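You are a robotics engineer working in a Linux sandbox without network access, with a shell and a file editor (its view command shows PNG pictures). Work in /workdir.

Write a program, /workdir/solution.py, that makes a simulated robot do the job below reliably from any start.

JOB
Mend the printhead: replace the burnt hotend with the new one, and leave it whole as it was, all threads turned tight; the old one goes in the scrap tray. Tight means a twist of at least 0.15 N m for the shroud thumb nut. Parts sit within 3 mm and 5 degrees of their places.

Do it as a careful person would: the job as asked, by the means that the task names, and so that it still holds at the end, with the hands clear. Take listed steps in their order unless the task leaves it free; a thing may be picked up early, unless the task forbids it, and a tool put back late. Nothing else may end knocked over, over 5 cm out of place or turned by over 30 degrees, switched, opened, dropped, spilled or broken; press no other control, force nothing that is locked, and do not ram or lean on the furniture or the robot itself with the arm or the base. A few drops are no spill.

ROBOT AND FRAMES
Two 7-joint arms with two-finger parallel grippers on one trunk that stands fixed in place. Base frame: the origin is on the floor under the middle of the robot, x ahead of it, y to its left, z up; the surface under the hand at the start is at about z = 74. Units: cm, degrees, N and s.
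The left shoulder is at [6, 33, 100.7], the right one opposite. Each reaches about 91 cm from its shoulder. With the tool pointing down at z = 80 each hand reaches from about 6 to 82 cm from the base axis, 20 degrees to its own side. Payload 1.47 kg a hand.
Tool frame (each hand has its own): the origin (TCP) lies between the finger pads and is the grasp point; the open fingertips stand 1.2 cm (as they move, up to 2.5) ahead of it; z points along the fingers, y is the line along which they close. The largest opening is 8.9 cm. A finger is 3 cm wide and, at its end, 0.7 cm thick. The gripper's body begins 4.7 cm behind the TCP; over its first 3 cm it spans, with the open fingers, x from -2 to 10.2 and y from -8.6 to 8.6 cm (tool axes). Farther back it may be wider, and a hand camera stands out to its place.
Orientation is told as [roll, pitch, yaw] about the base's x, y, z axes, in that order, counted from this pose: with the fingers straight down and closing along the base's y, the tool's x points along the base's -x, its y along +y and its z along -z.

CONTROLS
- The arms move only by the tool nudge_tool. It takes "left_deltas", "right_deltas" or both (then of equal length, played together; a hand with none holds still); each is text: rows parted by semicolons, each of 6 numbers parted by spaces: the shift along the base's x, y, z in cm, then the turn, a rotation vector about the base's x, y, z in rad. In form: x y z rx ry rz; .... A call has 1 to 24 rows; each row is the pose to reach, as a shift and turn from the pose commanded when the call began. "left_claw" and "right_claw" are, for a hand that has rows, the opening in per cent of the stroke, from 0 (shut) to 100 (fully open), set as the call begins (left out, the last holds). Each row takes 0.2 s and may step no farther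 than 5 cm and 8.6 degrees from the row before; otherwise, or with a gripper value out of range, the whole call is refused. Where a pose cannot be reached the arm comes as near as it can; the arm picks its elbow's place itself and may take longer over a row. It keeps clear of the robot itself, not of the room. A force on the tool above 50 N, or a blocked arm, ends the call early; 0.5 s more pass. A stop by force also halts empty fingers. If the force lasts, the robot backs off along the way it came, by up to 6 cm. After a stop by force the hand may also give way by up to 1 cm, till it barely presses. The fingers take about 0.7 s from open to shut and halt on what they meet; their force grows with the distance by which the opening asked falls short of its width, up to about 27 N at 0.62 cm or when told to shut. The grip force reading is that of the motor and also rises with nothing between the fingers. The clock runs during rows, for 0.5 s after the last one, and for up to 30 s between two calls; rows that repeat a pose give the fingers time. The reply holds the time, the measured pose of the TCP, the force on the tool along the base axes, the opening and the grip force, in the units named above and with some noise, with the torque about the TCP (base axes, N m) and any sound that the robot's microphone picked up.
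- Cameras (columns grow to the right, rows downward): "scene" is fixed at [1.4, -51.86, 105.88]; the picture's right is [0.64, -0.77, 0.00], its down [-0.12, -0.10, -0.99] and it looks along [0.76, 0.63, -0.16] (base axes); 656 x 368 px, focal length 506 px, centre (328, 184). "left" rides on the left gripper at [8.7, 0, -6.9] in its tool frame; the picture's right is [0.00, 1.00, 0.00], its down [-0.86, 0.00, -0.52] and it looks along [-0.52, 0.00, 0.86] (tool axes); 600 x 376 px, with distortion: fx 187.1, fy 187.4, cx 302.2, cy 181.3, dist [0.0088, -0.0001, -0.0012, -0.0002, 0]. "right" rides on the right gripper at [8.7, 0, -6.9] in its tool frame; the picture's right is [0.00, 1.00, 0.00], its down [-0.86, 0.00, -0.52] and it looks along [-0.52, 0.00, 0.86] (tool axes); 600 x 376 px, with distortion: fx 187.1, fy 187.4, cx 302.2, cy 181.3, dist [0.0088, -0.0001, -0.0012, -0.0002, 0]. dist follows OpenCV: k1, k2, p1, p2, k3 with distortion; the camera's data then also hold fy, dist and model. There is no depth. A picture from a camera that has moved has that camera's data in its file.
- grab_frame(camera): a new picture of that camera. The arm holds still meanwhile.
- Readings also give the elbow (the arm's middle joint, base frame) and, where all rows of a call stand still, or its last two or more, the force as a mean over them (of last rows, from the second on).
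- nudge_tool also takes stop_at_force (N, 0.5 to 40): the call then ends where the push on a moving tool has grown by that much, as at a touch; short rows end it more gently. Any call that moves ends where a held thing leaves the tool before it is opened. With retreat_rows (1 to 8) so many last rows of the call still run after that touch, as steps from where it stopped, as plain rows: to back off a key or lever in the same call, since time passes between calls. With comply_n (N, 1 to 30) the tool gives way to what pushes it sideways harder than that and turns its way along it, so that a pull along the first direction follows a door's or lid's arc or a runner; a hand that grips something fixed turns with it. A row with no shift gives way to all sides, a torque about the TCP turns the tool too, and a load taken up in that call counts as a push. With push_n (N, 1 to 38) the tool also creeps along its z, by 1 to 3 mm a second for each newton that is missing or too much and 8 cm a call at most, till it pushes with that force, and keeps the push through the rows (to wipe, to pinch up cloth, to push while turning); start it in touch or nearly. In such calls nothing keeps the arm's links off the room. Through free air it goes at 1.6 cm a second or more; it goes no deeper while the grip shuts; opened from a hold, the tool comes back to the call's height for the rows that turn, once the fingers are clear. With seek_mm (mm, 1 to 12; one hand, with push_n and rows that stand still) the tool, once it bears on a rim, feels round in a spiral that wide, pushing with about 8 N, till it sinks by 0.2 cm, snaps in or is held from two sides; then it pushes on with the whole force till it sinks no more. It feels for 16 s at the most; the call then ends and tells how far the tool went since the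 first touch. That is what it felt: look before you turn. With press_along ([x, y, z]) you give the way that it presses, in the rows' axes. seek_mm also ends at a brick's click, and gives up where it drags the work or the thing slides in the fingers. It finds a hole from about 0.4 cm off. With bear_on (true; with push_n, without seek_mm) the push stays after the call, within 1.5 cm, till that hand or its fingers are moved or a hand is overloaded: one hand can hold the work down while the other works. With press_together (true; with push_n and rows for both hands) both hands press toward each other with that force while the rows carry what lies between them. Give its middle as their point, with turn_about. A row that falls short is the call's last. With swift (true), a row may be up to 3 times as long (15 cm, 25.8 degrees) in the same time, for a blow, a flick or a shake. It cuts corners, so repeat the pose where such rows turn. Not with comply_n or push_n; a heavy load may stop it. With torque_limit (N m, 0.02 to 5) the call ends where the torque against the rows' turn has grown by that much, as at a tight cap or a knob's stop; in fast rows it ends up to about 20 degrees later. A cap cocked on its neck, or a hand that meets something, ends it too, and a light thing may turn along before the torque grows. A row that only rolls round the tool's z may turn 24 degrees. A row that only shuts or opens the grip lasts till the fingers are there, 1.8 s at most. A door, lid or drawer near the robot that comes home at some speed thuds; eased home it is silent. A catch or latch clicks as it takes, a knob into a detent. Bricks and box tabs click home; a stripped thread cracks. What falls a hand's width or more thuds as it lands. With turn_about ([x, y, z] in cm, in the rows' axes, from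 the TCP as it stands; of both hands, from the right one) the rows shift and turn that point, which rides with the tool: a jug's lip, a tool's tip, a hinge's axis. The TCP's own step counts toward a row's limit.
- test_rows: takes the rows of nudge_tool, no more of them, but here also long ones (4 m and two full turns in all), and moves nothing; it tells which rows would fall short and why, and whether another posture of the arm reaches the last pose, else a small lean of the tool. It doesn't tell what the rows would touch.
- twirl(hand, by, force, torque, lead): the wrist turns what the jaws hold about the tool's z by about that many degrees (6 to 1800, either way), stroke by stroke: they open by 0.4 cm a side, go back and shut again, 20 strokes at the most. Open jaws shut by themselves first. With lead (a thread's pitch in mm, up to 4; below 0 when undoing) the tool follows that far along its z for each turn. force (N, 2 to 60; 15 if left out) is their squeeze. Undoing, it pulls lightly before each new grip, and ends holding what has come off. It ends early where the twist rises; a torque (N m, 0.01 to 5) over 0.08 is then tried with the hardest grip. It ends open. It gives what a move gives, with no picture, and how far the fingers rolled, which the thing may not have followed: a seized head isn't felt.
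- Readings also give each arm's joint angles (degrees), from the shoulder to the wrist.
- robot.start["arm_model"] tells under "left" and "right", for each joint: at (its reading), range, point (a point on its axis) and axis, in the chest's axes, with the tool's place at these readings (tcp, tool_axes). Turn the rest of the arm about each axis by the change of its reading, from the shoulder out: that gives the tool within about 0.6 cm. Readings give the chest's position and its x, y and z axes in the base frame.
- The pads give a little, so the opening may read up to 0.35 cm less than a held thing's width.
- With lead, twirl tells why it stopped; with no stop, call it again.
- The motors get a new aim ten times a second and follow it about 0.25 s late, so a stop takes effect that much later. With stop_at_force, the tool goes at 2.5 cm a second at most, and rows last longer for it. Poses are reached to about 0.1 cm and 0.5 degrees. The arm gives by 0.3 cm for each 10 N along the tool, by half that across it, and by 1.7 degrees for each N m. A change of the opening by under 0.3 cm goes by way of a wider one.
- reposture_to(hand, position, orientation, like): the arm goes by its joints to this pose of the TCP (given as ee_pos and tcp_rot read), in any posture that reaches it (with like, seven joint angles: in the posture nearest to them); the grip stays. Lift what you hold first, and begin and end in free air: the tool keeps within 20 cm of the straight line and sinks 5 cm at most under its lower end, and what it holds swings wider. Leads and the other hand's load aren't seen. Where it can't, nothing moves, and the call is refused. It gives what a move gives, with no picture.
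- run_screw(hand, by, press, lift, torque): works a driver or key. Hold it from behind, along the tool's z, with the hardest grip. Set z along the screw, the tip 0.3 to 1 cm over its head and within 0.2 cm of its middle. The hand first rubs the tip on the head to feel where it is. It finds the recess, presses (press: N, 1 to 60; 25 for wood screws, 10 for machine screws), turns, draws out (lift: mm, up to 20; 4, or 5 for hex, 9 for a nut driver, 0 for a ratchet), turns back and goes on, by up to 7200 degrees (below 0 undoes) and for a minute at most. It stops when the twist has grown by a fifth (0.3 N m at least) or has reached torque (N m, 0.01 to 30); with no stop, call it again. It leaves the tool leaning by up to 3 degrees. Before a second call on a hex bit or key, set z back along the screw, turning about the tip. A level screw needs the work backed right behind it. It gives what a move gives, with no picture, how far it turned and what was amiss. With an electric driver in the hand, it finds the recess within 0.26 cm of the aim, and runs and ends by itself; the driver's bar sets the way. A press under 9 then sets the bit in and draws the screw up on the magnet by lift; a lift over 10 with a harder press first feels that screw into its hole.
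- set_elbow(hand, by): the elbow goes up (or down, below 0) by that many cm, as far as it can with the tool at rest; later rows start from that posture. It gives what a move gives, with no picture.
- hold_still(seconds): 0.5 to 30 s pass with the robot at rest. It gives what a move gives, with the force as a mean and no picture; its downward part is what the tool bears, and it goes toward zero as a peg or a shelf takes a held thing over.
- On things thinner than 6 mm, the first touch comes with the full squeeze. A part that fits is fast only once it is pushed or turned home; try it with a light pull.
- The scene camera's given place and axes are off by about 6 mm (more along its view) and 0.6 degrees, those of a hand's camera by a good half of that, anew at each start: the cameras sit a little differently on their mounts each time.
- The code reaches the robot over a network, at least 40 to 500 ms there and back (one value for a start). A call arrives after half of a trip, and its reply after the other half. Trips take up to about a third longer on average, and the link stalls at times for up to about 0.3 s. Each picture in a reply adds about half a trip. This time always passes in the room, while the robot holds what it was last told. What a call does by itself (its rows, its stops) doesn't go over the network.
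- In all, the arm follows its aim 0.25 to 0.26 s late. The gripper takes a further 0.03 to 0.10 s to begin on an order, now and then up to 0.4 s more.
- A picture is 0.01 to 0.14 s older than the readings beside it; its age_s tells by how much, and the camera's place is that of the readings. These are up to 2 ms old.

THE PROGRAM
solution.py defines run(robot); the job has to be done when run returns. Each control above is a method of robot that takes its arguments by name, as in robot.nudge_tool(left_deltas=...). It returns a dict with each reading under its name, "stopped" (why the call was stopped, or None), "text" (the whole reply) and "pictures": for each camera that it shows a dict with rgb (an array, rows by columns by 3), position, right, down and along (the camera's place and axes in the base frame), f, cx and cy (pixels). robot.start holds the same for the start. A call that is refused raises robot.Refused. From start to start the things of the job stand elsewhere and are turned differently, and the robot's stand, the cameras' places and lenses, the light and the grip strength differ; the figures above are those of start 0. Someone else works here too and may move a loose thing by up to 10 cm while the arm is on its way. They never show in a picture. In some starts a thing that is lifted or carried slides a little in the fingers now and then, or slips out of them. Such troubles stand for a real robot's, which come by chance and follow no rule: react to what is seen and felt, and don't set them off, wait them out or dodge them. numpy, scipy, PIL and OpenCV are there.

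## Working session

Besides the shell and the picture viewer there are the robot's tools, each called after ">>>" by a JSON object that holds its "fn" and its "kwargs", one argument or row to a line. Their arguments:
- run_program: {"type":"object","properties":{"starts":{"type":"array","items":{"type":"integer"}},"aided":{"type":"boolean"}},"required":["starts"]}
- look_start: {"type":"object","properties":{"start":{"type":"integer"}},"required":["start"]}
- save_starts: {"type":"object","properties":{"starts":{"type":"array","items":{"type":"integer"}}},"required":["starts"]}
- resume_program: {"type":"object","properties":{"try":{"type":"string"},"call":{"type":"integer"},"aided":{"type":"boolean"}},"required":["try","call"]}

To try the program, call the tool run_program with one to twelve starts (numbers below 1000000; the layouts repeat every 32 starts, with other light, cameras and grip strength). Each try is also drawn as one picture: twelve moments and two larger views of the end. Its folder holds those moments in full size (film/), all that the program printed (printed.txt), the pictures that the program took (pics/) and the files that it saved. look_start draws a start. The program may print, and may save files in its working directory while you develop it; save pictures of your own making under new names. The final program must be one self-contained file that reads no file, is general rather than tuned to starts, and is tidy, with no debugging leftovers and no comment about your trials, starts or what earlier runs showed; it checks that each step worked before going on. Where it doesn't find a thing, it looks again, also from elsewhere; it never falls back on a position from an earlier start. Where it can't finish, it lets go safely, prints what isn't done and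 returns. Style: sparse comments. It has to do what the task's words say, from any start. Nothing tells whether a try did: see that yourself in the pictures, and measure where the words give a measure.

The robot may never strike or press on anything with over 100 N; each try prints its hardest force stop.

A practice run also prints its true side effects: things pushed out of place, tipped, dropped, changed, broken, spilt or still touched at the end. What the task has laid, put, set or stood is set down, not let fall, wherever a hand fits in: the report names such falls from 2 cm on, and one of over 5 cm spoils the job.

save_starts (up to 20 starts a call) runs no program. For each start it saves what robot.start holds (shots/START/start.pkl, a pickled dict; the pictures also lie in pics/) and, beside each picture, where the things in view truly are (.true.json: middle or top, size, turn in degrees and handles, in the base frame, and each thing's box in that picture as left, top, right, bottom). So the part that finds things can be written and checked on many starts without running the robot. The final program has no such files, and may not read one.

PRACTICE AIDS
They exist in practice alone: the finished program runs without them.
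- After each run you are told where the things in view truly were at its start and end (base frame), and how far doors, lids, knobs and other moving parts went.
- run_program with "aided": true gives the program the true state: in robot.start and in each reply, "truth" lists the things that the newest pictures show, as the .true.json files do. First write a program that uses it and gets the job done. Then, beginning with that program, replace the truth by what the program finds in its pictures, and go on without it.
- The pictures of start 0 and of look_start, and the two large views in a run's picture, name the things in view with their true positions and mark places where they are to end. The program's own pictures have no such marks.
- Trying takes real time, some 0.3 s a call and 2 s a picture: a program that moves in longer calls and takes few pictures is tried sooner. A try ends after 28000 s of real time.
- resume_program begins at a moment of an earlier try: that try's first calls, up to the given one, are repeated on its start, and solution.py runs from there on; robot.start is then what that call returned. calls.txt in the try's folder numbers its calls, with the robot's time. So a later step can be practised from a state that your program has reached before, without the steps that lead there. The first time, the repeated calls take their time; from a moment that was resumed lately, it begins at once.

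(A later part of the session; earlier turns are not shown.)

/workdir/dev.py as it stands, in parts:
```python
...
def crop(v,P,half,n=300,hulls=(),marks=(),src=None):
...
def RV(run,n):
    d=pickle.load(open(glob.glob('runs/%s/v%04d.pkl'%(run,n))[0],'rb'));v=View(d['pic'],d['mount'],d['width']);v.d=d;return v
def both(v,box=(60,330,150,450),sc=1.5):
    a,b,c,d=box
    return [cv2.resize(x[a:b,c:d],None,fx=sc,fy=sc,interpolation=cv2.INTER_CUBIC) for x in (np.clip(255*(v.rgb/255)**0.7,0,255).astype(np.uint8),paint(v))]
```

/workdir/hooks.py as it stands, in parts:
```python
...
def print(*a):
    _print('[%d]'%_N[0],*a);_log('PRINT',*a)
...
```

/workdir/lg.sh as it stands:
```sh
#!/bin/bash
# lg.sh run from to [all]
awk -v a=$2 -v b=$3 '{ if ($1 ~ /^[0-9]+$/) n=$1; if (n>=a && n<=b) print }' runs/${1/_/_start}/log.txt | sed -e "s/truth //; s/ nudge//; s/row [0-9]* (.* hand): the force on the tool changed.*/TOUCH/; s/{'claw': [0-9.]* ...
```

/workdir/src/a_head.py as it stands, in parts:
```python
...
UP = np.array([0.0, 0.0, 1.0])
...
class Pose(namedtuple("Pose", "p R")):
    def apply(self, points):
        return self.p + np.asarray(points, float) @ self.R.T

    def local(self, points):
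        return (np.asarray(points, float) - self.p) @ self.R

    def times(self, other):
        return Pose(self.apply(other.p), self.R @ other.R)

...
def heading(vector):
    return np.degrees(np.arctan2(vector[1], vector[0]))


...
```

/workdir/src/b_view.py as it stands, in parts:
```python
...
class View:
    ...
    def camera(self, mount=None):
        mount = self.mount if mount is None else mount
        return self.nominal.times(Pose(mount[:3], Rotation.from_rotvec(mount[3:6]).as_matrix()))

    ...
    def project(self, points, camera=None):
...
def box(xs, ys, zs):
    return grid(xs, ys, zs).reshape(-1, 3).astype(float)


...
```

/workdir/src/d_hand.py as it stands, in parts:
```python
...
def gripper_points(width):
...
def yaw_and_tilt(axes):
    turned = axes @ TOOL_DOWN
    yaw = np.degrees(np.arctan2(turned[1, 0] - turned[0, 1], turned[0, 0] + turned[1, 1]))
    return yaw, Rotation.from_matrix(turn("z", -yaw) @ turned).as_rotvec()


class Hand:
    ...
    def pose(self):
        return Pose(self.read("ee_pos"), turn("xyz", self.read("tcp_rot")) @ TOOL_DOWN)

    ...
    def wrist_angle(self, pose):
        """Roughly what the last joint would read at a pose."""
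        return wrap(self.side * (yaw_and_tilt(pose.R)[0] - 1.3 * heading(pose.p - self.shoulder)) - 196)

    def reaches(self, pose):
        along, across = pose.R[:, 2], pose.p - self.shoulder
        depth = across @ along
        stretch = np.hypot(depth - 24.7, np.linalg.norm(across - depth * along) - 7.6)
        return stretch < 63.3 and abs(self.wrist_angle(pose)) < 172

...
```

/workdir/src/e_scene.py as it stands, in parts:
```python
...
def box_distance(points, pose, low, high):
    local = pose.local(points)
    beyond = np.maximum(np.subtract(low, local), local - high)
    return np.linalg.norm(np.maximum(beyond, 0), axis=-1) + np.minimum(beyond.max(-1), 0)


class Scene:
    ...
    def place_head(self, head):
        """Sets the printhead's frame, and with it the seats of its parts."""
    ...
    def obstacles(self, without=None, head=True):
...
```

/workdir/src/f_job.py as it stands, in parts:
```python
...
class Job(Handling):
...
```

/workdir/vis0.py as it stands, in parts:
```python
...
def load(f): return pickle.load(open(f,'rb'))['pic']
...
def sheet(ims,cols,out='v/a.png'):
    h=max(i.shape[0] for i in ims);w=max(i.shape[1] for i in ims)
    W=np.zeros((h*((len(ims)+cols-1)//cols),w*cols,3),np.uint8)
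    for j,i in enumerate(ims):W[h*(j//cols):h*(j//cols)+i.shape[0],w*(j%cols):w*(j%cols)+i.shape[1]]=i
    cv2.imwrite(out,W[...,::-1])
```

View /workdir/v/a.png

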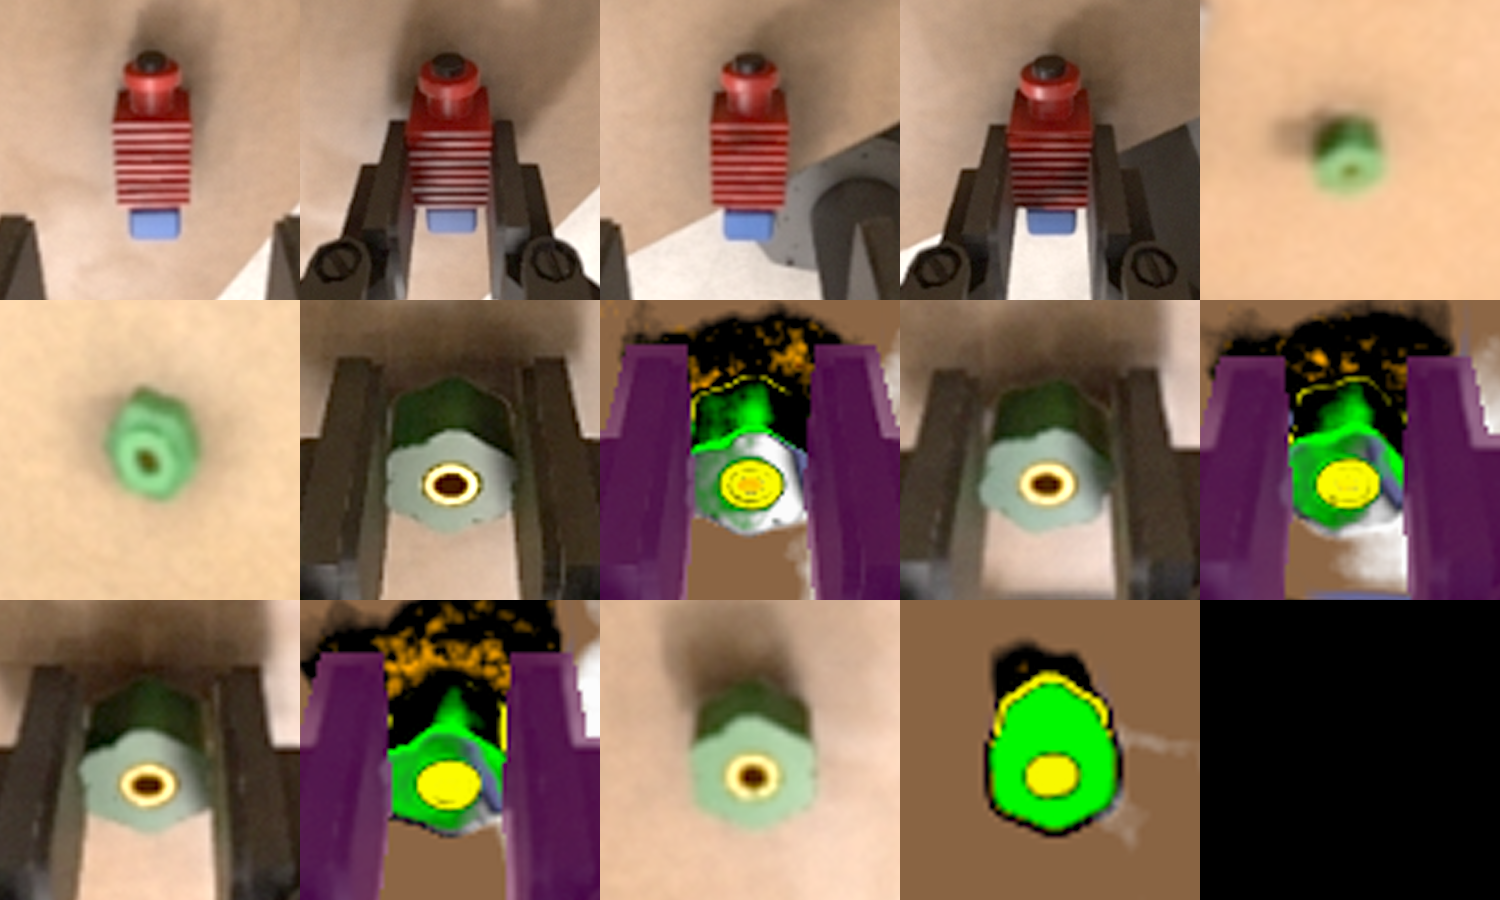

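```bash
cd /workdir
./lg.sh 018_31 78 161 | grep -v -E "^ +(fan shroud|new|nut|fit grey.*score 0.[0-3])" | cut -c1-140 | head -120; grep -E "== (survey|calib)" runs/018_start31/log.txt; python3 -c "
import pickle;d=pickle.load(open('shots/0/start.pkl','rb'));print([j['range'] for j in d['arm_model']['left']['joints']] if 'joints' in d['arm_model']['left'] else d['arm_model']['left'])"
```

```text
  78  473.1 l 13 [56.06,5.42,78.4] y-0.2 w 3.99 F [-0.5,0.2,1.3] J7 -132.9 {'force': 2.5}   TOUCH
  79  474.4 l 2 [56.07,5.41,78.4] y-0.2 w 5.32 F [-0.1,0.7,-0.3] J7 -132.9   
  80  476.2 l 5 [55.94,5.41,82.92] y-0.2 w 5.32 F [0.3,-0.3,0.0] J7 -134.8   
  81 look left
   fit orange [56.14,5.36,75.4] y-0.1 moved [0.05,-0.08,0.0] score 0.75
STEP 5 scrap_old_hotend after call 81 real 383
     == plan cpu 0.0 ('burnt hotend','left','grip','[-0.6,0.0,2.25] y0.0','to','[55.29,-17.22,75.5] y0.0',True)
  82  478.4 l 5 [65.93,5.47,84.71] y0.2 w 5.32 F [-0.3,0.0,-0.3] J7 -141.6   
  83  479.8 l 3 [65.98,5.53,83.21] y-0.3 w 4.2 F [-0.3,0.1,-0.2] J7 -141.8   
  84  482.3 l 9 [65.93,5.53,80.29] y-0.3 w 4.2 F [0.1,0.4,-0.1] J7 -141.2 {'force': 5.0}  
  85  483.7 l 2 [65.94,5.54,80.32] y-0.3 w 2.22 F [-0.6,-0.5,0.8] J7 -141.2   
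  86  486.5 l 10 [65.95,5.56,82.08] y-0.3 w 2.22 F [0.0,0.1,-0.3] J7 -141.5 {'force': 12.0}  
  87  487.9 l 3 [65.99,5.47,85.33] y-0.3 w 2.22 F [-0.1,-0.5,0.0] J7 -142.3   
  88  490.9 l 10 [54.54,-17.25,85.27] y0.2 w 2.22 F [0.6,-0.8,-0.2] J7 -123.4   
  89  492.5 l 4 [54.79,-17.07,81.47] y-0.3 w 2.22 F [0.7,0.3,-0.3] J7 -123.3   
  90 look left
   burnt hotend [55.0,-17.1,79.2] -90.0 0 [78.1,80.3] in tool [-0.21,-0.02,2.27]
   scrap tray [57.5,-17.2,75.4] -76.0 0 [74.0,76.8] in tool [-2.71,-0.08,6.07]
   fit yellow [59.45,-15.93,75.4] y13.4 moved [4.16,1.28,0.0] score 0.66
  91  497.9 l 20 [57.2,-15.85,81.33] y150.0 w 2.22 F [0.9,-0.3,-1.3] J7 16.2   
  92 look left
   burnt hotend [57.0,-15.7,79.0] 60.0 0 [77.9,80.1] in tool [-0.24,-0.04,2.33]
   scrap tray [57.5,-17.2,75.4] -76.0 0 [74.0,76.8] in tool [0.96,0.99,5.93]
   fit yellow [57.7,-17.92,75.4] y32.1 moved [-1.75,-1.98,0.0] score 0.70
PRINT Trying again: the scrap tray is out of this hand's reach.
  93  500.2 l 5 [52.08,-8.41,80.86] y150.1 w 2.22 F [0.9,-0.2,-1.0] J7 17.0   
  94  501.4 l 2 [52.07,-8.38,80.05] y150.1 w 2.22 F [0.3,0.8,-0.7] J7 17.1   
  95  503.3 l 6 [52.11,-8.17,78.03] y150.1 w 2.22 F [-0.3,-0.1,-0.5] J7 17.1 {'force': 3.0}  
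  96  505.5 l 13 [52.11,-8.28,77.41] y150.1 w 2.22 F [0.7,0.1,-0.1] J7 17.3 {'force': 2.5}   TOUCH
  97  506.9 l 2 [52.03,-8.19,77.43] y150.1 w 3.37 F [-1.7,0.1,0.2] J7 17.3   
  98  508.7 l 5 [52.08,-8.14,81.87] y150.1 w 3.37 F [0.9,-0.2,0.3] J7 16.7   
  99 look left
   burnt hotend [51.9,-8.1,75.1] 60.0 0 [74.0,76.2] in tool [-0.19,0.04,6.77]
   fit grey [51.4,-7.84,75.1] y150.2 moved [-0.21,0.15,0.0] score 0.49
   fit grey [51.39,-7.84,75.1] y150.1 moved [0.58,-0.27,0.0] score 0.49
   fit grey [56.58,6.75,75.1] y110.2 moved [0.34,-0.64,0.0] score 0.40
PRINT Trying again: the burnt hotend is not where it was.
 100  514.5 l 21 [52.1,15.9,99.08] y9.9 t[-0.1,-20.1] w 8.89 F [0.8,0.6,0.7] J7 -138.9   
 101  515.4 l 1 [52.02,15.98,98.97] y10.1 t[-0.1,-20.0] w 8.89 F [0.5,0.1,-0.3] J7 -138.8   
 102 look left
   fit grey [50.48,-13.22,75.1] y97.5 moved [-0.5,0.03,0.0] score 0.75
   fit grey [51.72,-8.17,75.1] y-29.0 moved [0.11,0.0,0.0] score 0.80
   fit grey [56.27,4.68,75.1] y-89.1 moved [-0.28,-0.05,0.0] score 0.49
   fit grey [63.45,-28.36,75.1] y-89.7 moved [-0.17,-1.77,0.0] score 0.56
   fit grey [67.92,4.46,75.1] y-104.8 moved [-0.01,-0.13,0.0] score 0.40
     == plan cpu 0.0 ('burnt hotend','right','grip','[-0.6,0.0,2.25] y0.0','to','[57.7,-17.92,75.5] y15.0',True)
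 103  518.9 l 9 [35.89,29.94,100.06] y29.7 w 8.89 F [-0.3,0.4,-0.1] J7 -145.6   
 104  522.1 r 12 [51.22,-7.83,82.04] y-28.9 w 5.2 F [0.4,-0.5,-0.9] J7 -134.6   
 105 look right
   burnt hotend [51.9,-8.1,75.1] 60.0 0 [74.0,76.2] in tool [-0.74,0.08,6.94]
   fit grey [51.86,-8.06,75.1] y-28.1 moved [0.14,0.11,0.0] score 0.56
 106  523.9 r 3 [51.33,-7.88,80.36] y-28.4 w 4.19 F [-0.7,-0.6,-0.5] J7 -136.6   
 107  526.5 r 9 [51.25,-7.74,77.08] y-28.4 w 4.19 F [0.8,-0.2,0.4] J7 -138.2 {'force': 5.0}  
 108  527.5 r 1 [51.41,-7.75,77.4] y-27.8 w 4.19 F [0.0,0.6,0.2] J7 -139.2   
 109  528.8 r 2 [51.42,-7.75,77.41] y-27.9 w 2.18 F [0.6,-0.4,-0.3] J7 -139.1   
 110  530.6 r 4 [51.48,-7.65,81.31] y-27.9 w 2.18 F [-0.3,-0.2,-0.7] J7 -136.1   
 111  535.5 r 21 [54.34,-13.07,81.49] y165.6 w 2.18 F [-0.7,0.2,-0.9] J7 7.0   
 112  540.3 r 20 [57.19,-18.21,81.37] y15.0 w 2.18 F [0.3,-0.6,-0.5] J7 142.0   
 113  541.5 r 2 [57.21,-18.04,81.34] y15.0 w 2.18 F [0.1,0.0,-1.0] J7 142.2   
 114 look right
   burnt hotend [57.7,-17.9,79.0] 105.0 0 [77.9,80.1] in tool [-0.51,0.01,2.34]
   scrap tray [57.5,-17.2,75.4] -76.0 0 [74.0,76.8] in tool [-0.51,0.75,5.94]
   fit yellow [59.13,-16.63,75.4] y25.0 moved [1.43,1.29,0.0] score 0.75
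 115  543.2 r 2 [58.48,-16.77,81.34] y15.1 w 2.18 F [-0.4,-0.4,-1.7] J7 143.9   
 116 look right
   burnt hotend [59.0,-16.7,79.1] 105.0 0 [77.9,80.2] in tool [-0.51,-0.07,2.24]
   scrap tray [57.5,-17.2,75.4] -76.0 0 [74.0,76.8] in tool [1.08,-0.16,5.94]
   fit yellow [59.83,-16.98,75.4] y14.8 moved [0.69,-0.35,0.0] score 0.76
 117  544.9 r 2 [59.45,-17.12,80.37] y15.1 w 2.18 F [0.5,-0.1,-0.3] J7 143.7   
 118  546.3 r 6 [59.35,-17.12,79.89] y15.1 w 2.18 F [0.4,0.7,1.2] J7 143.5 {'force': 3.0}  TOUCH
 119  548.1 r 5 [59.38,-17.13,82.86] y15.1 w 2.18 F [0.1,0.4,-0.8] J7 144.6   
PRINT Trying again: something is in the way of the burnt hotend.
 120  550.1 r 6 [64.56,-27.55,80.2] y14.7 w 2.18 F [-0.4,0.6,-0.9] J7 136.0   
 121  552.2 r 7 [64.53,-27.86,77.87] y14.7 w 2.18 F [0.8,0.3,0.3] J7 134.8 {'force': 3.0}  
 122  554.0 r 13 [64.56,-27.9,77.39] y14.7 w 2.18 F [1.0,0.3,0.5] J7 134.7 {'force': 2.5}  TOUCH
 123  555.4 r 2 [64.65,-27.85,77.41] y14.7 w 3.39 F [0.5,0.4,-0.5] J7 134.9   
 124  557.1 r 5 [64.55,-27.92,81.94] y14.7 w 3.39 F [0.3,-0.5,-0.9] J7 136.1   
 125 look right
   burnt hotend [65.1,-27.8,75.1] 105.0 0 [74.0,76.2] in tool [-0.61,-0.05,6.84]
   fit grey [65.05,-27.53,75.1] y16.3 moved [-0.02,0.23,0.0] score 0.72
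     == plan cpu 0.0 ('burnt hotend','right','grip','[-0.6,0.0,2.25] y0.0','to','[59.83,-16.98,75.5] y15.0',True)
 126  558.8 r 2 [64.43,-27.63,81.71] y16.4 w 5.21 F [0.4,-0.5,0.2] J7 134.5   
 127 look right
   burnt hotend [65.1,-27.8,75.1] 105.0 0 [74.0,76.2] in tool [-0.59,-0.35,6.61]
   fit grey [65.07,-27.47,75.1] y16.5 moved [0.02,0.06,0.0] score 0.67
 128  560.6 r 3 [64.47,-27.7,80.32] y16.3 w 4.2 F [0.2,-0.6,0.9] J7 134.1   
 129  563.2 r 9 [64.62,-27.63,77.43] y16.4 w 4.2 F [-0.1,-0.4,0.4] J7 133.4 {'force': 5.0}  
 130  564.8 r 2 [64.61,-27.63,77.45] y16.3 w 2.23 F [-0.1,0.6,0.0] J7 133.4   
 131  566.4 r 4 [64.56,-27.58,81.44] y16.4 w 2.23 F [1.0,-0.1,-0.4] J7 134.6   
 132  568.4 r 5 [59.35,-17.22,81.38] y15.4 w 2.23 F [0.1,-0.1,-0.7] J7 143.7   
 133  569.5 r 2 [59.31,-17.14,81.33] y14.6 w 2.23 F [0.5,-0.5,-1.1] J7 144.8   
 134 look right
   burnt hotend [59.7,-17.0,79.0] 105.0 0 [77.9,80.1] in tool [-0.42,0.04,2.33]
   scrap tray [57.5,-17.2,75.4] -76.0 0 [74.0,76.8] in tool [1.75,0.41,5.94]
   fit yellow [59.46,-16.97,75.4] y15.7 moved [-0.37,0.0,0.0] score 0.81
 135  571.2 r 2 [59.03,-17.15,80.55] y15.2 w 2.23 F [-0.1,-1.1,0.1] J7 143.8   
 136  573.1 r 7 [59.1,-16.92,79.51] y15.1 w 2.23 F [-0.1,0.3,0.2] J7 143.9 {'force': 3.0}  TOUCH
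 137  574.9 r 5 [59.07,-16.88,82.48] y15.2 w 2.23 F [0.0,-0.2,0.0] J7 145.0   
PRINT Trying again: something is in the way of the burnt hotend.
 138  576.7 r 5 [55.68,-6.57,79.77] y0.3 w 2.23 F [0.3,0.4,-0.7] J7 170.1   
 139  578.4 r 5 [55.62,-6.59,78.15] y0.2 w 2.23 F [-0.7,-0.7,-0.9] J7 169.7 {'force': 3.0}  
 140  580.7 r 13 [55.5,-6.48,77.43] y0.3 w 2.23 F [0.5,0.1,-0.1] J7 169.6 {'force': 2.5}  TOUCH
 141  582.1 r 2 [55.56,-6.56,77.44] y0.3 w 3.39 F [-0.1,-0.3,-0.2] J7 169.5   
 142  583.9 r 5 [55.45,-6.65,81.93] y0.3 w 3.39 F [0.6,0.4,0.1] J7 170.9   
 143 look right
   burnt hotend [55.9,-6.5,75.1] 90.0 0 [74.0,76.2] in tool [-0.43,0.15,6.83]
   fit grey [55.89,-6.32,75.1] y0.8 moved [-0.11,0.16,0.0] score 0.77
     == plan cpu 0.0 ('burnt hotend','right','grip','[-0.6,0.0,2.25] y0.0','to','[59.46,-16.97,75.5] y15.0',True)
 144  585.6 r 2 [55.3,-6.26,81.88] y0.7 w 5.2 F [0.4,0.2,-0.5] J7 170.9   
 145 look right
   burnt hotend [55.9,-6.5,75.1] 90.0 0 [74.0,76.2] in tool [-0.57,-0.25,6.78]
   fit grey [55.93,-6.31,75.1] y0.9 moved [0.04,0.01,0.0] score 0.74
 146  587.4 r 3 [55.3,-6.42,80.37] y0.7 w 4.2 F [-0.1,0.1,0.0] J7 170.3   
 147  589.9 r 9 [55.31,-6.21,77.29] y0.7 w 4.2 F [-0.5,0.4,0.2] J7 169.6 {'force': 5.0}  
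 148  591.5 r 2 [55.39,-6.22,77.33] y0.7 w 2.2 F [0.1,0.9,3.2] J7 169.7   
 149  593.1 r 4 [55.4,-6.2,81.34] y0.7 w 2.2 F [-0.6,-0.6,-1.7] J7 171.2   
 150  594.9 r 5 [58.9,-17.13,81.31] y15.0 w 2.2 F [0.1,-0.5,0.7] J7 144.6   
 151  596.1 r 2 [58.9,-17.11,81.18] y15.0 w 2.2 F [0.5,-0.8,0.5] J7 144.5   
 152 look right
   burnt hotend [59.4,-17.0,79.0] 105.0 1 [77.9,80.1] in tool [-0.52,-0.04,2.18]
     == calibrate cpu 0.9 ('[66.52, 5.51, 74.0] y-0.1 t[0.0, 0.0]', [0.143, 0.166, -0.056, -0.002, -0.001, 0.002])
     == survey cpu 1.2 ('[80.47, 14.27, 74.0] y-1.0 t[0.0, 0.0]', np.float64(42.50748896929646), ['[55.29, -17.22, 75.4] y6.5 t[0.0, 0.0]', None])
{'at': [75.56, -18.68, -49.15, 119.64, -14.64, 73.36, -147.75], 'range': [[-175.0, 175.0], [-116.0, 118.0], [-175.0, 175.0], [-3.0, 181.0], [-175.0, 175.0], [-95.0, 178.0], [-175.0, 175.0]], 'point': [[6.0, 33.0, 0.0], [6.0, 33.0, 0.0], [3.66, 42.09, 27.76], [8.32, 39.93, 28.86], [38.93, 22.94, 26.23], [38.93, 22.94, 26.23], [45.36, 18.88, 16.53]], 'axis': [[0.0, 0.0, -1.0], [0.9684, 0.2493, 0.0], [0.0799, -0.3102, -0.9473], [0.4548, 0.857, -0.2423], [-0.8104, 0.5111, 0.2864], [0.5334, 0.8459, -0.0001], [0.0001, 0.0001, 1.0]], 'slides': [False, False, False, False, False, False, False], 'tcp': [45.36, 18.88, 1.55], 'tool_axes': [[-1.0, -0.0003, 0.0001], [-0.0003, 1.0, -0.0001], [-0.0001, -0.0001, -1.0]]}
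```

```bash
cd /workdir && python3 - <<'E'
from dev import *
ims=[]
for n in (90,114,99):
    ims+=both(RV('018_start31',n),(0,376,100,500),1.0)
for n in (3,4,102):
  try: ims+=both(RV('018_start31',n),(0,376,100,500),1.0)
  except Exception as e: print(n,e)
sheet(ims,4)
E
ls runs/018_start31/v00[0-1]*.pkl | head -4; ./lg.sh 018_31 157 161 | cut -c1-150 | head -30
```

```text
runs/018_start31/v0003.pkl
runs/018_start31/v0004.pkl
runs/018_start31/v0007.pkl
runs/018_start31/v0009.pkl
 157  603.4 r 13 [56.74,-17.55,77.72] y15.0 w 2.2 F [0.3,0.1,0.2] J7 142.4 {'force': 2.5}  TOUCH
 158  604.7 r 2 [56.73,-17.55,77.72] y15.0 w 3.41 F [0.0,0.7,0.0] J7 142.4   
 159  606.5 r 5 [56.7,-17.59,82.22] y15.0 w 3.41 F [0.2,0.2,-0.4] J7 144.2   
 160 look right
   burnt hotend [57.3,-17.4,75.5] 105.0 0 [74.4,76.6] in tool [-0.63,0.04,6.72]
   scrap tray [57.6,-17.2,75.4] -76.0 0 [74.0,76.8] in tool [-0.97,0.16,6.82]
   fit grey [57.31,-17.19,75.5] y15.7 moved [0.05,0.23,0.0] score 0.78
 161 look right
   burnt hotend [57.3,-17.4,75.5] 105.0 0 [74.4,76.6] in tool [-0.63,0.04,6.72]
   scrap tray [57.6,-17.2,75.4] -76.0 0 [74.0,76.8] in tool [-0.97,0.16,6.82]
   fit yellow [59.1,-16.6,75.4] y23.3 moved [1.8,0.72,0.0] score 0.77
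STEP 6 fit_new_hotend after call 161 real 484
PRINT Trying again: there is no way to move the new hotend.
PRINT Trying again: there is no way to move the new hotend.
PRINT Trying again: there is no way to move the new hotend.
PRINT Trying again: there is no way to move the new hotend.
PRINT Trying again: there is no way to move the new hotend.
PRINT Trying again: there is no way to move the new hotend.
PRINT Stopped: the step failed six times. Not done: fit the new hotend; fit the fan shroud; fit and tighten the first thumb nut; fit and tighten the s
```

View /workdir/v/a.png

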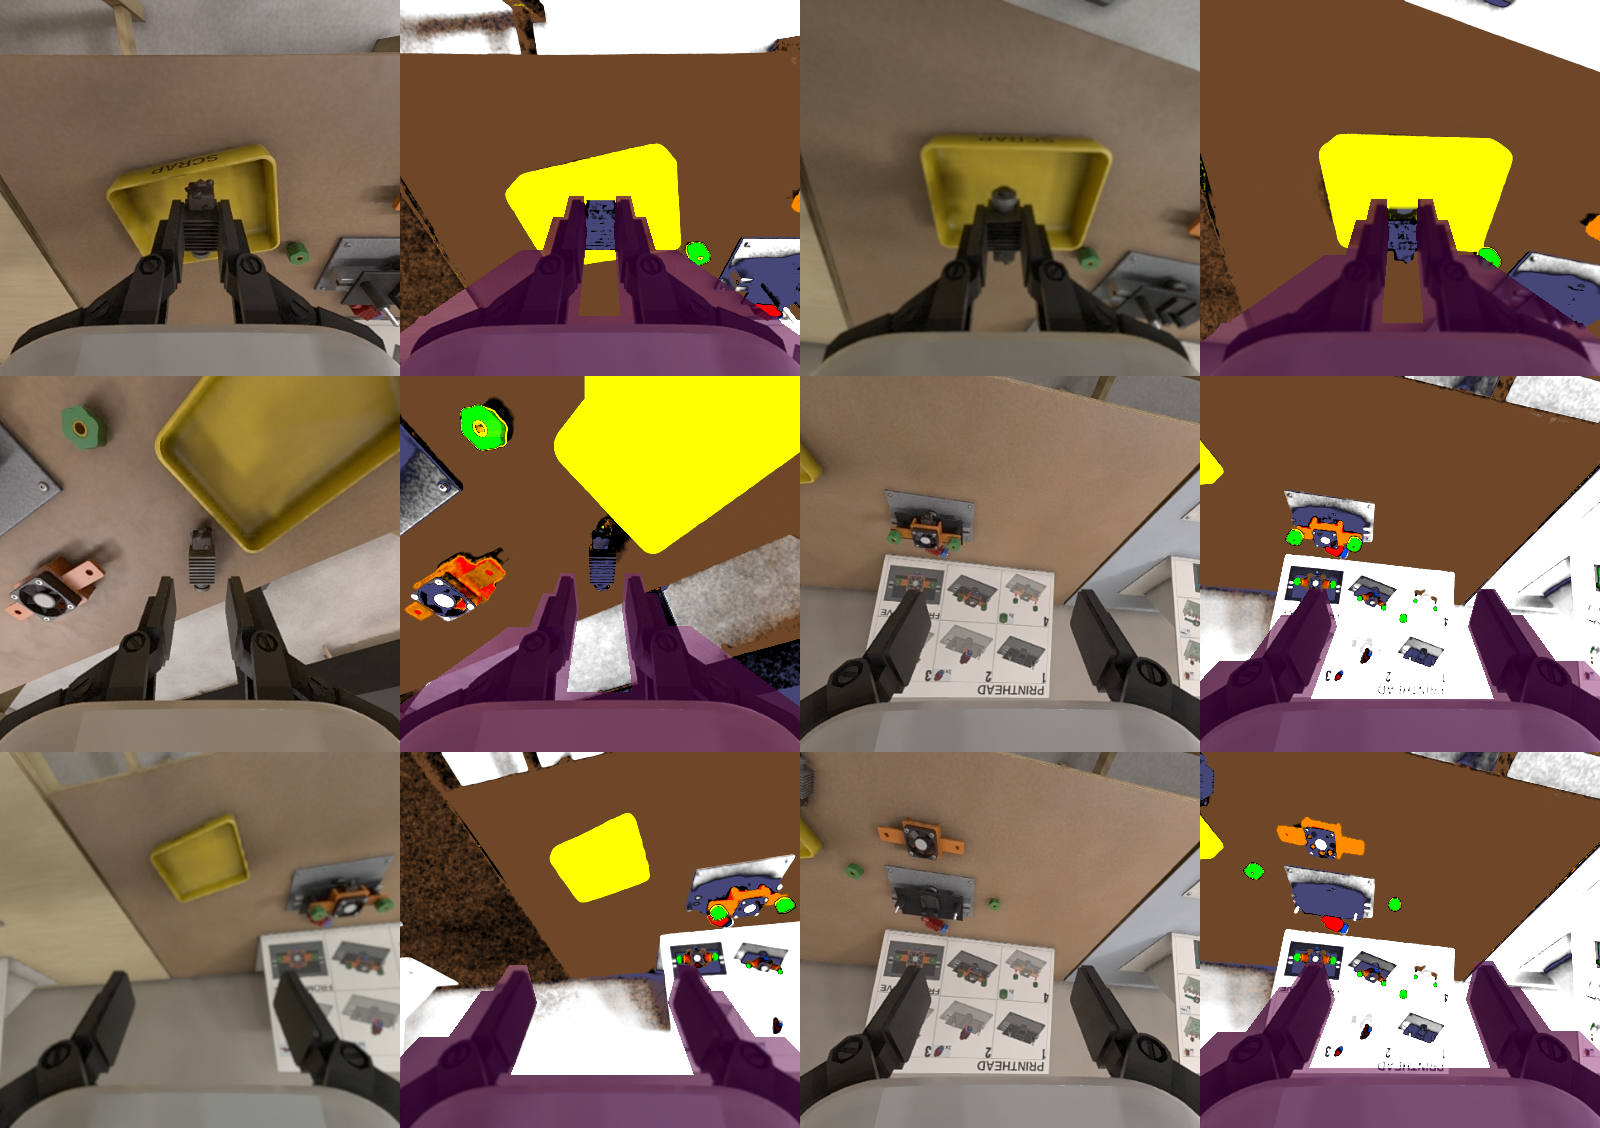

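```bash
cd /workdir && python3 - <<'E'
import json,glob
for s in range(32):
    seen={}
    for f in sorted(glob.glob('shots/%d/pics/*.true.json'%s)):
        d=json.load(open(f));d=d if isinstance(d,list) else d.get('things',d)
        for t in d: seen.setdefault(t['name'],t)
    if s==0: print(seen['scrap']);print(list(seen))
    g=lambda n:(seen[n].get('centre') or seen[n].get('top'),seen[n].get('yaw'),seen[n].get('size')) if n in seen else None
    print(s,'head',g('fan shroud')[0][:2],'scrap',g('scrap'),'tray',(g('scrap tray') or [0,0,0])[2],'new',g('new hotend') and g('new hotend')[:2])
E
```

```text
{'name': 'scrap', 'top': [75.1, -16.0, 74.4], 'size': [12.4, 9.4], 'yaw': -101.0}
['new hotend', 'fan shroud', 'shroud thumb nut', 'burnt hotend', 'scrap', 'stepper driver module', 'scrap tray']
0 head [66.5, 5.5] scrap ([75.1, -16.0, 74.4], -101.0, [12.4, 9.4]) tray [13.0, 10.0, 2.8] new ([68.1, 21.1, 75.1], 43.0)
1 head [66.5, 10.5] scrap ([76.6, -12.4, 74.4], -91.0, [12.4, 9.4]) tray [13.0, 10.0, 2.8] new ([60.5, -6.7, 75.1], 175.0)
2 head [66.5, 10.5] scrap ([62.5, -15.6, 74.4], -106.0, [12.4, 9.4]) tray [13.0, 10.0, 2.8] new ([58.0, 1.0, 75.1], 20.0)
3 head [71.5, 15.5] scrap ([82.4, -5.9, 74.4], -101.0, [12.4, 9.4]) tray 0 new ([56.2, -9.7, 75.1], -150.0)
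4 head [71.5, 15.5] scrap ([73.2, -10.2, 74.4], -78.0, [12.4, 9.4]) tray [13.0, 10.0, 2.8] new ([57.9, -6.4, 75.1], 38.0)
5 head [71.5, 15.5] scrap ([71.1, -1.8, 74.4], 107.0, [12.4, 9.4]) tray 0 new ([59.5, -8.5, 75.1], 30.0)
6 head [66.5, 0.5] scrap ([75.2, -23.7, 74.4], -111.0, [12.4, 9.4]) tray [13.0, 10.0, 2.8] new ([56.5, -19.3, 75.1], 137.0)
7 head [66.5, 10.5] scrap ([79.2, -12.8, 74.4], -107.0, [12.4, 9.4]) tray 0 new ([61.9, -16.8, 75.1], -42.0)
8 head [66.5, 15.5] scrap ([65.5, -5.5, 74.4], -88.0, [12.4, 9.4]) tray [13.0, 10.0, 2.8] new ([70.5, 6.6, 75.2], -169.0)
9 head [66.5, 5.5] scrap ([60.9, -23.3, 74.4], -28.0, [12.4, 9.4]) tray [13.0, 10.0, 2.8] new ([60.5, -6.0, 75.1], 22.0)
10 head [71.5, 20.5] scrap ([67.3, -0.9, 74.4], -43.0, [12.4, 9.4]) tray [13.0, 10.0, 2.8] new ([70.7, 34.6, 75.1], 62.0)
11 head [66.5, 10.5] scrap ([79.9, -9.8, 74.4], -120.0, [12.4, 9.4]) tray 0 new ([61.5, -15.3, 75.1], 1.0)
12 head [66.5, 10.5] scrap ([61.5, -8.0, 74.4], 170.0, [12.4, 9.4]) tray [13.0, 10.0, 2.8] new ([61.0, 24.5, 75.1], -146.0)
13 head [66.5, 5.5] scrap ([72.7, -17.5, 74.4], -95.0, [12.4, 9.4]) tray 0 new ([60.4, -8.1, 75.1], 0.0)
14 head [66.5, 10.5] scrap ([65.6, -16.7, 74.4], -158.0, [12.4, 9.4]) tray 0 new ([63.8, 24.7, 75.1], -160.0)
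15 head [66.5, 5.5] scrap ([64.4, -13.8, 74.4], -81.0, [12.4, 9.4]) tray [13.0, 10.0, 2.8] new ([52.8, -1.4, 75.1], 108.0)
16 head [66.5, 15.5] scrap ([57.6, -7.9, 74.4], 114.0, [12.4, 9.4]) tray [13.0, 10.0, 2.8] new ([57.4, 27.3, 75.1], -114.0)
17 head [66.5, 0.5] scrap ([62.1, -18.3, 74.4], -40.0, [12.4, 9.4]) tray [13.0, 10.0, 2.8] new ([57.0, -3.5, 75.1], 41.0)
18 head [66.5, 0.5] scrap ([71.0, -18.9, 74.4], -88.0, [12.4, 9.4]) tray 0 new ([58.6, -18.0, 75.1], -102.0)
19 head [66.5, 10.5] scrap ([61.9, -14.5, 74.4], -69.0, [12.4, 9.4]) tray [13.0, 10.0, 2.8] new ([52.0, 9.5, 75.1], 144.0)
20 head [71.5, 20.5] scrap ([64.8, 1.3, 74.4], -59.0, [12.4, 9.4]) tray [13.0, 10.0, 2.8] new ([60.0, 26.9, 75.1], -157.0)
21 head [66.5, 10.5] scrap ([75.4, -13.9, 74.4], -115.0, [12.4, 9.4]) tray [13.0, 10.0, 2.8] new ([70.3, 0.5, 75.2], 19.0)
22 head [66.5, 10.5] scrap ([84.1, -8.4, 74.4], -88.0, [12.4, 9.4]) tray 0 new ([62.5, -5.3, 75.1], -98.0)
23 head [66.5, 10.5] scrap ([60.3, -14.4, 74.4], -39.0, [12.4, 9.4]) tray [13.0, 10.0, 2.8] new ([55.5, 4.9, 75.1], -92.0)
24 head [71.5, 20.5] scrap ([75.2, 1.4, 74.4], 101.0, [12.4, 9.4]) tray 0 new ([59.7, -1.7, 75.1], -30.0)
25 head [71.5, 20.5] scrap ([77.4, -1.8, 74.4], -128.0, [12.4, 9.4]) tray [13.0, 10.0, 2.8] new ([58.4, -4.6, 75.1], -65.0)
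26 head [71.5, 20.5] scrap ([63.6, 1.6, 74.4], 153.0, [12.4, 9.4]) tray [13.0, 10.0, 2.8] new ([63.7, 33.2, 75.1], 53.0)
27 head [66.5, 10.5] scrap ([75.8, -13.9, 74.4], -119.0, [12.4, 9.4]) tray 0 new ([65.0, 24.8, 75.1], 12.0)
28 head [66.5, 15.5] scrap ([69.7, -7.6, 74.4], -91.0, [12.4, 9.4]) tray 0 new ([56.6, 4.9, 75.1], -137.0)
29 head [66.5, 5.5] scrap ([61.4, -11.5, 74.4], 82.0, [12.4, 9.4]) tray [13.0, 10.0, 2.8] new ([49.0, -14.3, 75.1], -179.0)
30 head [66.5, 20.5] scrap ([78.9, -2.8, 74.4], -70.0, [12.4, 9.4]) tray [13.0, 10.0, 2.8] new ([63.8, 33.5, 75.1], 50.0)
31 head [66.5, 5.5] scrap ([57.5, -17.2, 74.4], -76.0, [12.4, 9.4]) tray [13.0, 10.0, 2.8] new ([74.7, 5.3, 75.1], 146.0)
```

```bash
cd /workdir && cat >> dev.py <<'E'
class _Rob:
    def __init__(s): s.start=pickle.load(open('shots/0/start.pkl','rb'))
def restore(f):
    job=Job(_Rob());d=pickle.load(open(f,'rb'))['state']
    sc=job.scene;tp=lambda P:None if P is None else Pose(*P);al=sc.parts+[sc.tray]
    sc.place_head(tp(d['head']));sc.card=tp(d['card']);sc.card_width=d['cw'];sc.open_spots=d['spots'];job.main=job.hands[d['main']]
    for p,(a,b,c) in zip(al,d['parts']):p.pose,p.seated,p.missing=tp(a),b,c
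    for h,(m,i,H) in zip(job.hands,d['hands']):h.mount[:]=m;h.part=None if i is None else al[i];h.hold=tp(H)
    return job
E
python3 - <<'E'
from dev import *
job=restore('runs/018_start31/step6.pkl');sc=job.scene;p=sc.new
print(p.pose.p,heading(p.pose.R[:,0]),p.missing)
for h in job.hands:
  for g in p.grips[:6]:
    t=p.pose.times(g);pts=t.apply(gripper_points(p.opening))
    print(h.name,round(yaw_and_tilt(t.R)[0]),h.reaches(t),round(h.wrist_angle(t)),pts[:,2].min().round(2),[round(box_distance(pts,*s).min(),1) for s in sc.obstacles(p)][:6])
E
./lg.sh 018_31 17 24 | cut -c1-150 | grep -v -E "^ +(fan|nut|burnt)"
```

```text
[75.0886049   4.93519267 75.1       ] -123.78585280829914 False
left -124 False 68 74.97 [np.float64(0.8), np.float64(0.9), np.float64(1.5), np.float64(0.9), np.float64(1.5), np.float64(26.8)]
left 56 False -112 74.97 [np.float64(0.8), np.float64(0.9), np.float64(1.5), np.float64(0.9), np.float64(1.5), np.float64(20.3)]
left -124 False 69 74.85 [np.float64(1.8), np.float64(0.9), np.float64(1.2), np.float64(0.4), np.float64(0.9), np.float64(24.2)]
left 56 False -112 74.85 [np.float64(-0.2), np.float64(1.3), np.float64(1.7), np.float64(1.6), np.float64(1.6), np.float64(23.7)]
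left -124 False 68 74.85 [np.float64(-1.6), np.float64(1.3), np.float64(1.7), np.float64(1.6), np.float64(1.6), np.float64(28.7)]
left 56 False -111 74.85 [np.float64(1.8), np.float64(0.9), np.float64(1.2), np.float64(0.4), np.float64(0.6), np.float64(17.3)]
right -124 False -35 74.97 [np.float64(0.8), np.float64(0.9), np.float64(1.5), np.float64(0.9), np.float64(1.5), np.float64(26.8)]
right 56 False 145 74.97 [np.float64(0.8), np.float64(0.9), np.float64(1.5), np.float64(0.9), np.float64(1.5), np.float64(20.3)]
right -124 False -35 74.85 [np.float64(1.8), np.float64(0.9), np.float64(1.2), np.float64(0.4), np.float64(0.9), np.float64(24.2)]
right 56 False 146 74.85 [np.float64(-0.2), np.float64(1.3), np.float64(1.7), np.float64(1.6), np.float64(1.6), np.float64(23.7)]
right -124 False -34 74.85 [np.float64(-1.6), np.float64(1.3), np.float64(1.7), np.float64(1.6), np.float64(1.6), np.float64(28.7)]
right 56 False 145 74.85 [np.float64(1.8), np.float64(0.9), np.float64(1.2), np.float64(0.4), np.float64(0.6), np.float64(17.3)]
  17 look left
   fit green [66.51,10.28,80.35] y0.1 moved [-0.0,-0.04,0.0] score 0.85
   fit green [66.46,0.55,80.35] y0.1 moved [-0.06,-0.17,0.0] score 0.78
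     == calibrate cpu 0.9 ('[66.52,5.51,74.0] y-0.1',[0.143,0.166,-0.056,-0.002,-0.001,0.002])
     == survey cpu 1.2 ('[80.47,14.27,74.0] y-1.0',np.float64(42.50748896929646),['[55.29,-17.22,75.4] y6.5',None])
STEP 2 take_off_nut after call 17 real 20
  18   29.3 l 21 [57.64,12.06,93.89] y103.7 t[-0.0,-12.3] w 8.87 F [0.0,-0.7,-0.9] J7 -59.0   
  19   32.8 l 14 [51.91,15.95,98.94] y9.8 t[-0.1,-19.8] w 8.87 F [-0.6,0.3,0.1] J7 -130.5   
  20 look left
   fit blue [75.57,5.09,75.1] y-90.7 moved [-0.02,0.11,0.0] score 0.44
  21   35.9 l 9 [35.93,29.87,100.11] y30.0 w 8.87 F [-0.2,-0.6,-0.4] J7 -121.2   
  22   38.4 r 9 [51.87,-15.94,98.94] y-10.0 t[-0.4,-19.9] w 8.86 F [0.0,-0.3,-0.9] J7 -130.3   
  23 look right
   fit blue [75.76,5.73,75.1] y-116.9 moved [0.3,0.31,0.0] score 0.30
  24   41.5 r 9 [35.86,-29.95,100.1] y-29.9 w 8.86 F [0.2,0.3,0.1] J7 -122.1   
```

```bash
cd /workdir
grep -n -E "look|STEP" runs/018_start1/log.txt | awk -F: '{print $2}' | tr '\n' ';' | cut -c1-900; python3 - <<'E'
from dev import *
ims=[]
for r,ns in (('018_start1',None),('018_start8',None),('018_start21',None)):
    job=restore('runs/%s/step6.pkl'%r);H=job.scene.head
    n4=pickle.load(open('runs/%s/step5.pkl'%r,'rb'))['n'];n7=pickle.load(open('runs/%s/step7.pkl'%r,'rb'))['n']
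    for f in sorted(glob.glob('runs/%s/v*.pkl'%r)):
        n=int(f[-8:-4])
        if n4<=n<=n7:
            v=RV(r,n);q=v.camera().local(H.p+UP*2);px=v.project(H.p+UP*2)
            if q[2]>5 and 60<px[0]<540 and 20<px[1]<270 and np.linalg.norm(q)<24: print(r,n,q.round(),px.round());ims.append(crop(v,H.p+UP*2,11,450))
sheet(ims[:12],4)
E
```

```text
STEP 1 survey after call 0 real 0;   3 look left;   4 look right;   7 look left;   9 look left;  11 look left;  13 look left;  15 look left;  17 look left;STEP 2 take_off_nut after call 17 real 21;  33 look left;STEP 3 take_off_nut after call 33 real 212;  50 look left;STEP 4 take_off_shroud after call 50 real 343;  59 look left;  68 look left;STEP 5 scrap_old_hotend after call 68 real 368;  83 look right;  91 look right;  93 look right;  99 look right; 100 look right;STEP 6 fit_new_hotend after call 100 real 408; 105 look left; 110 look left; 115 look left; 124 look left;STEP 7 fit_shroud after call 124 real 442; 128 look left; 132 look left; 136 look left; 143 look left;STEP 8 fit_nut after call 143 real 463; 146 look left; 150 look left; 154 look left; 163 look left;STEP 9 fit_nut after call 163 real 621; 166 look left; 170 look left; 174 look left; 183 look left;
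018_start1 115 [-1.  2. 16.] [295. 202.]
018_start1 124 [-1.  1. 17.] [295. 193.]
018_start8 66 [ 1. -9. 10.] [327.  25.]
018_start8 85 [-3. -7. 10.] [248.  46.]
018_start8 90 [-2. -5.  6.] [231.  28.]
018_start8 113 [ 0. -0. 15.] [303. 176.]
018_start8 121 [-0. -1. 16.] [301. 175.]
018_start21 131 [-0.  1. 16.] [298. 194.]
018_start21 138 [-0.  0. 17.] [299. 184.]
```

View /workdir/v/a.png

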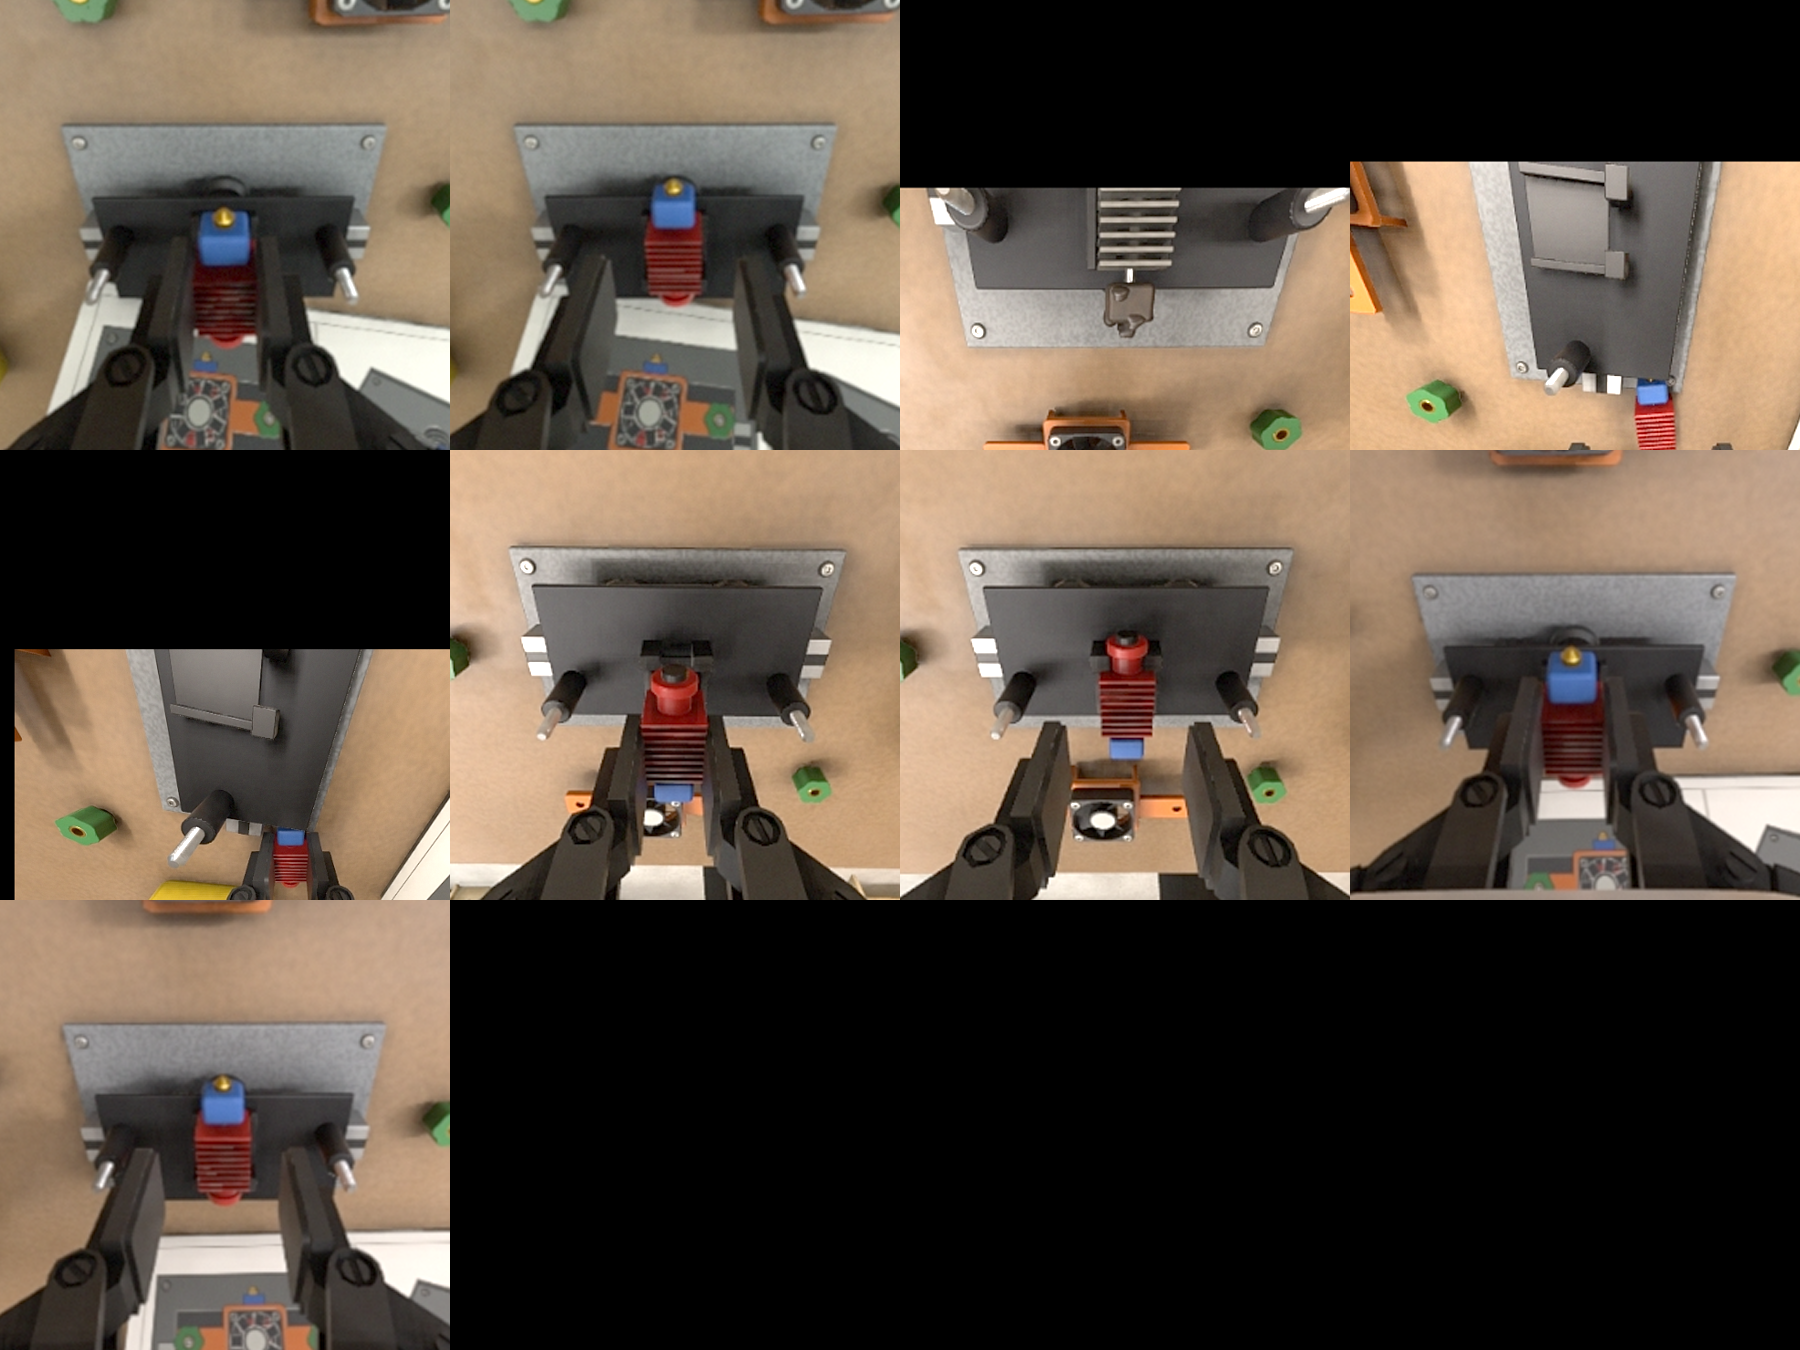

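```bash
cd /workdir && cat > t3.py <<'E'
from dev import *
B=[((-5,5),(-7.5,7.5),(0,.3)),((-.9,.9),(-7,7),(.3,1.9)),((-2.2,4.0),(-5.8,5.8),(2.1,2.5)),((-1.4,1.4),(-1.45,1.45),(2.5,3.3)),((1.42,2.1),(-1.45,1.45),(2.5,4.3))]
B+=[((-.5,.5),(s*4.8-.5,s*4.8+.5),(2.5,5.2)) for s in(-1,1)]+[((-.2,.2),(s*4.8-.2,s*4.8+.2),(5.2,6.55)) for s in(-1,1)]
ims=[]
for r,n in (('018_start21',138),('018_start8',113),('018_start8',85),('018_start8',66)):
    H=restore('runs/%s/step6.pkl'%r).scene.head;v=RV(r,n)
    ims.append(crop(v,H.p+UP*2,9.5,720,[H.apply(box(*b)) for b in B]))
sheet(ims,2)
E
python3 t3.py
```

```text
(no output)
```

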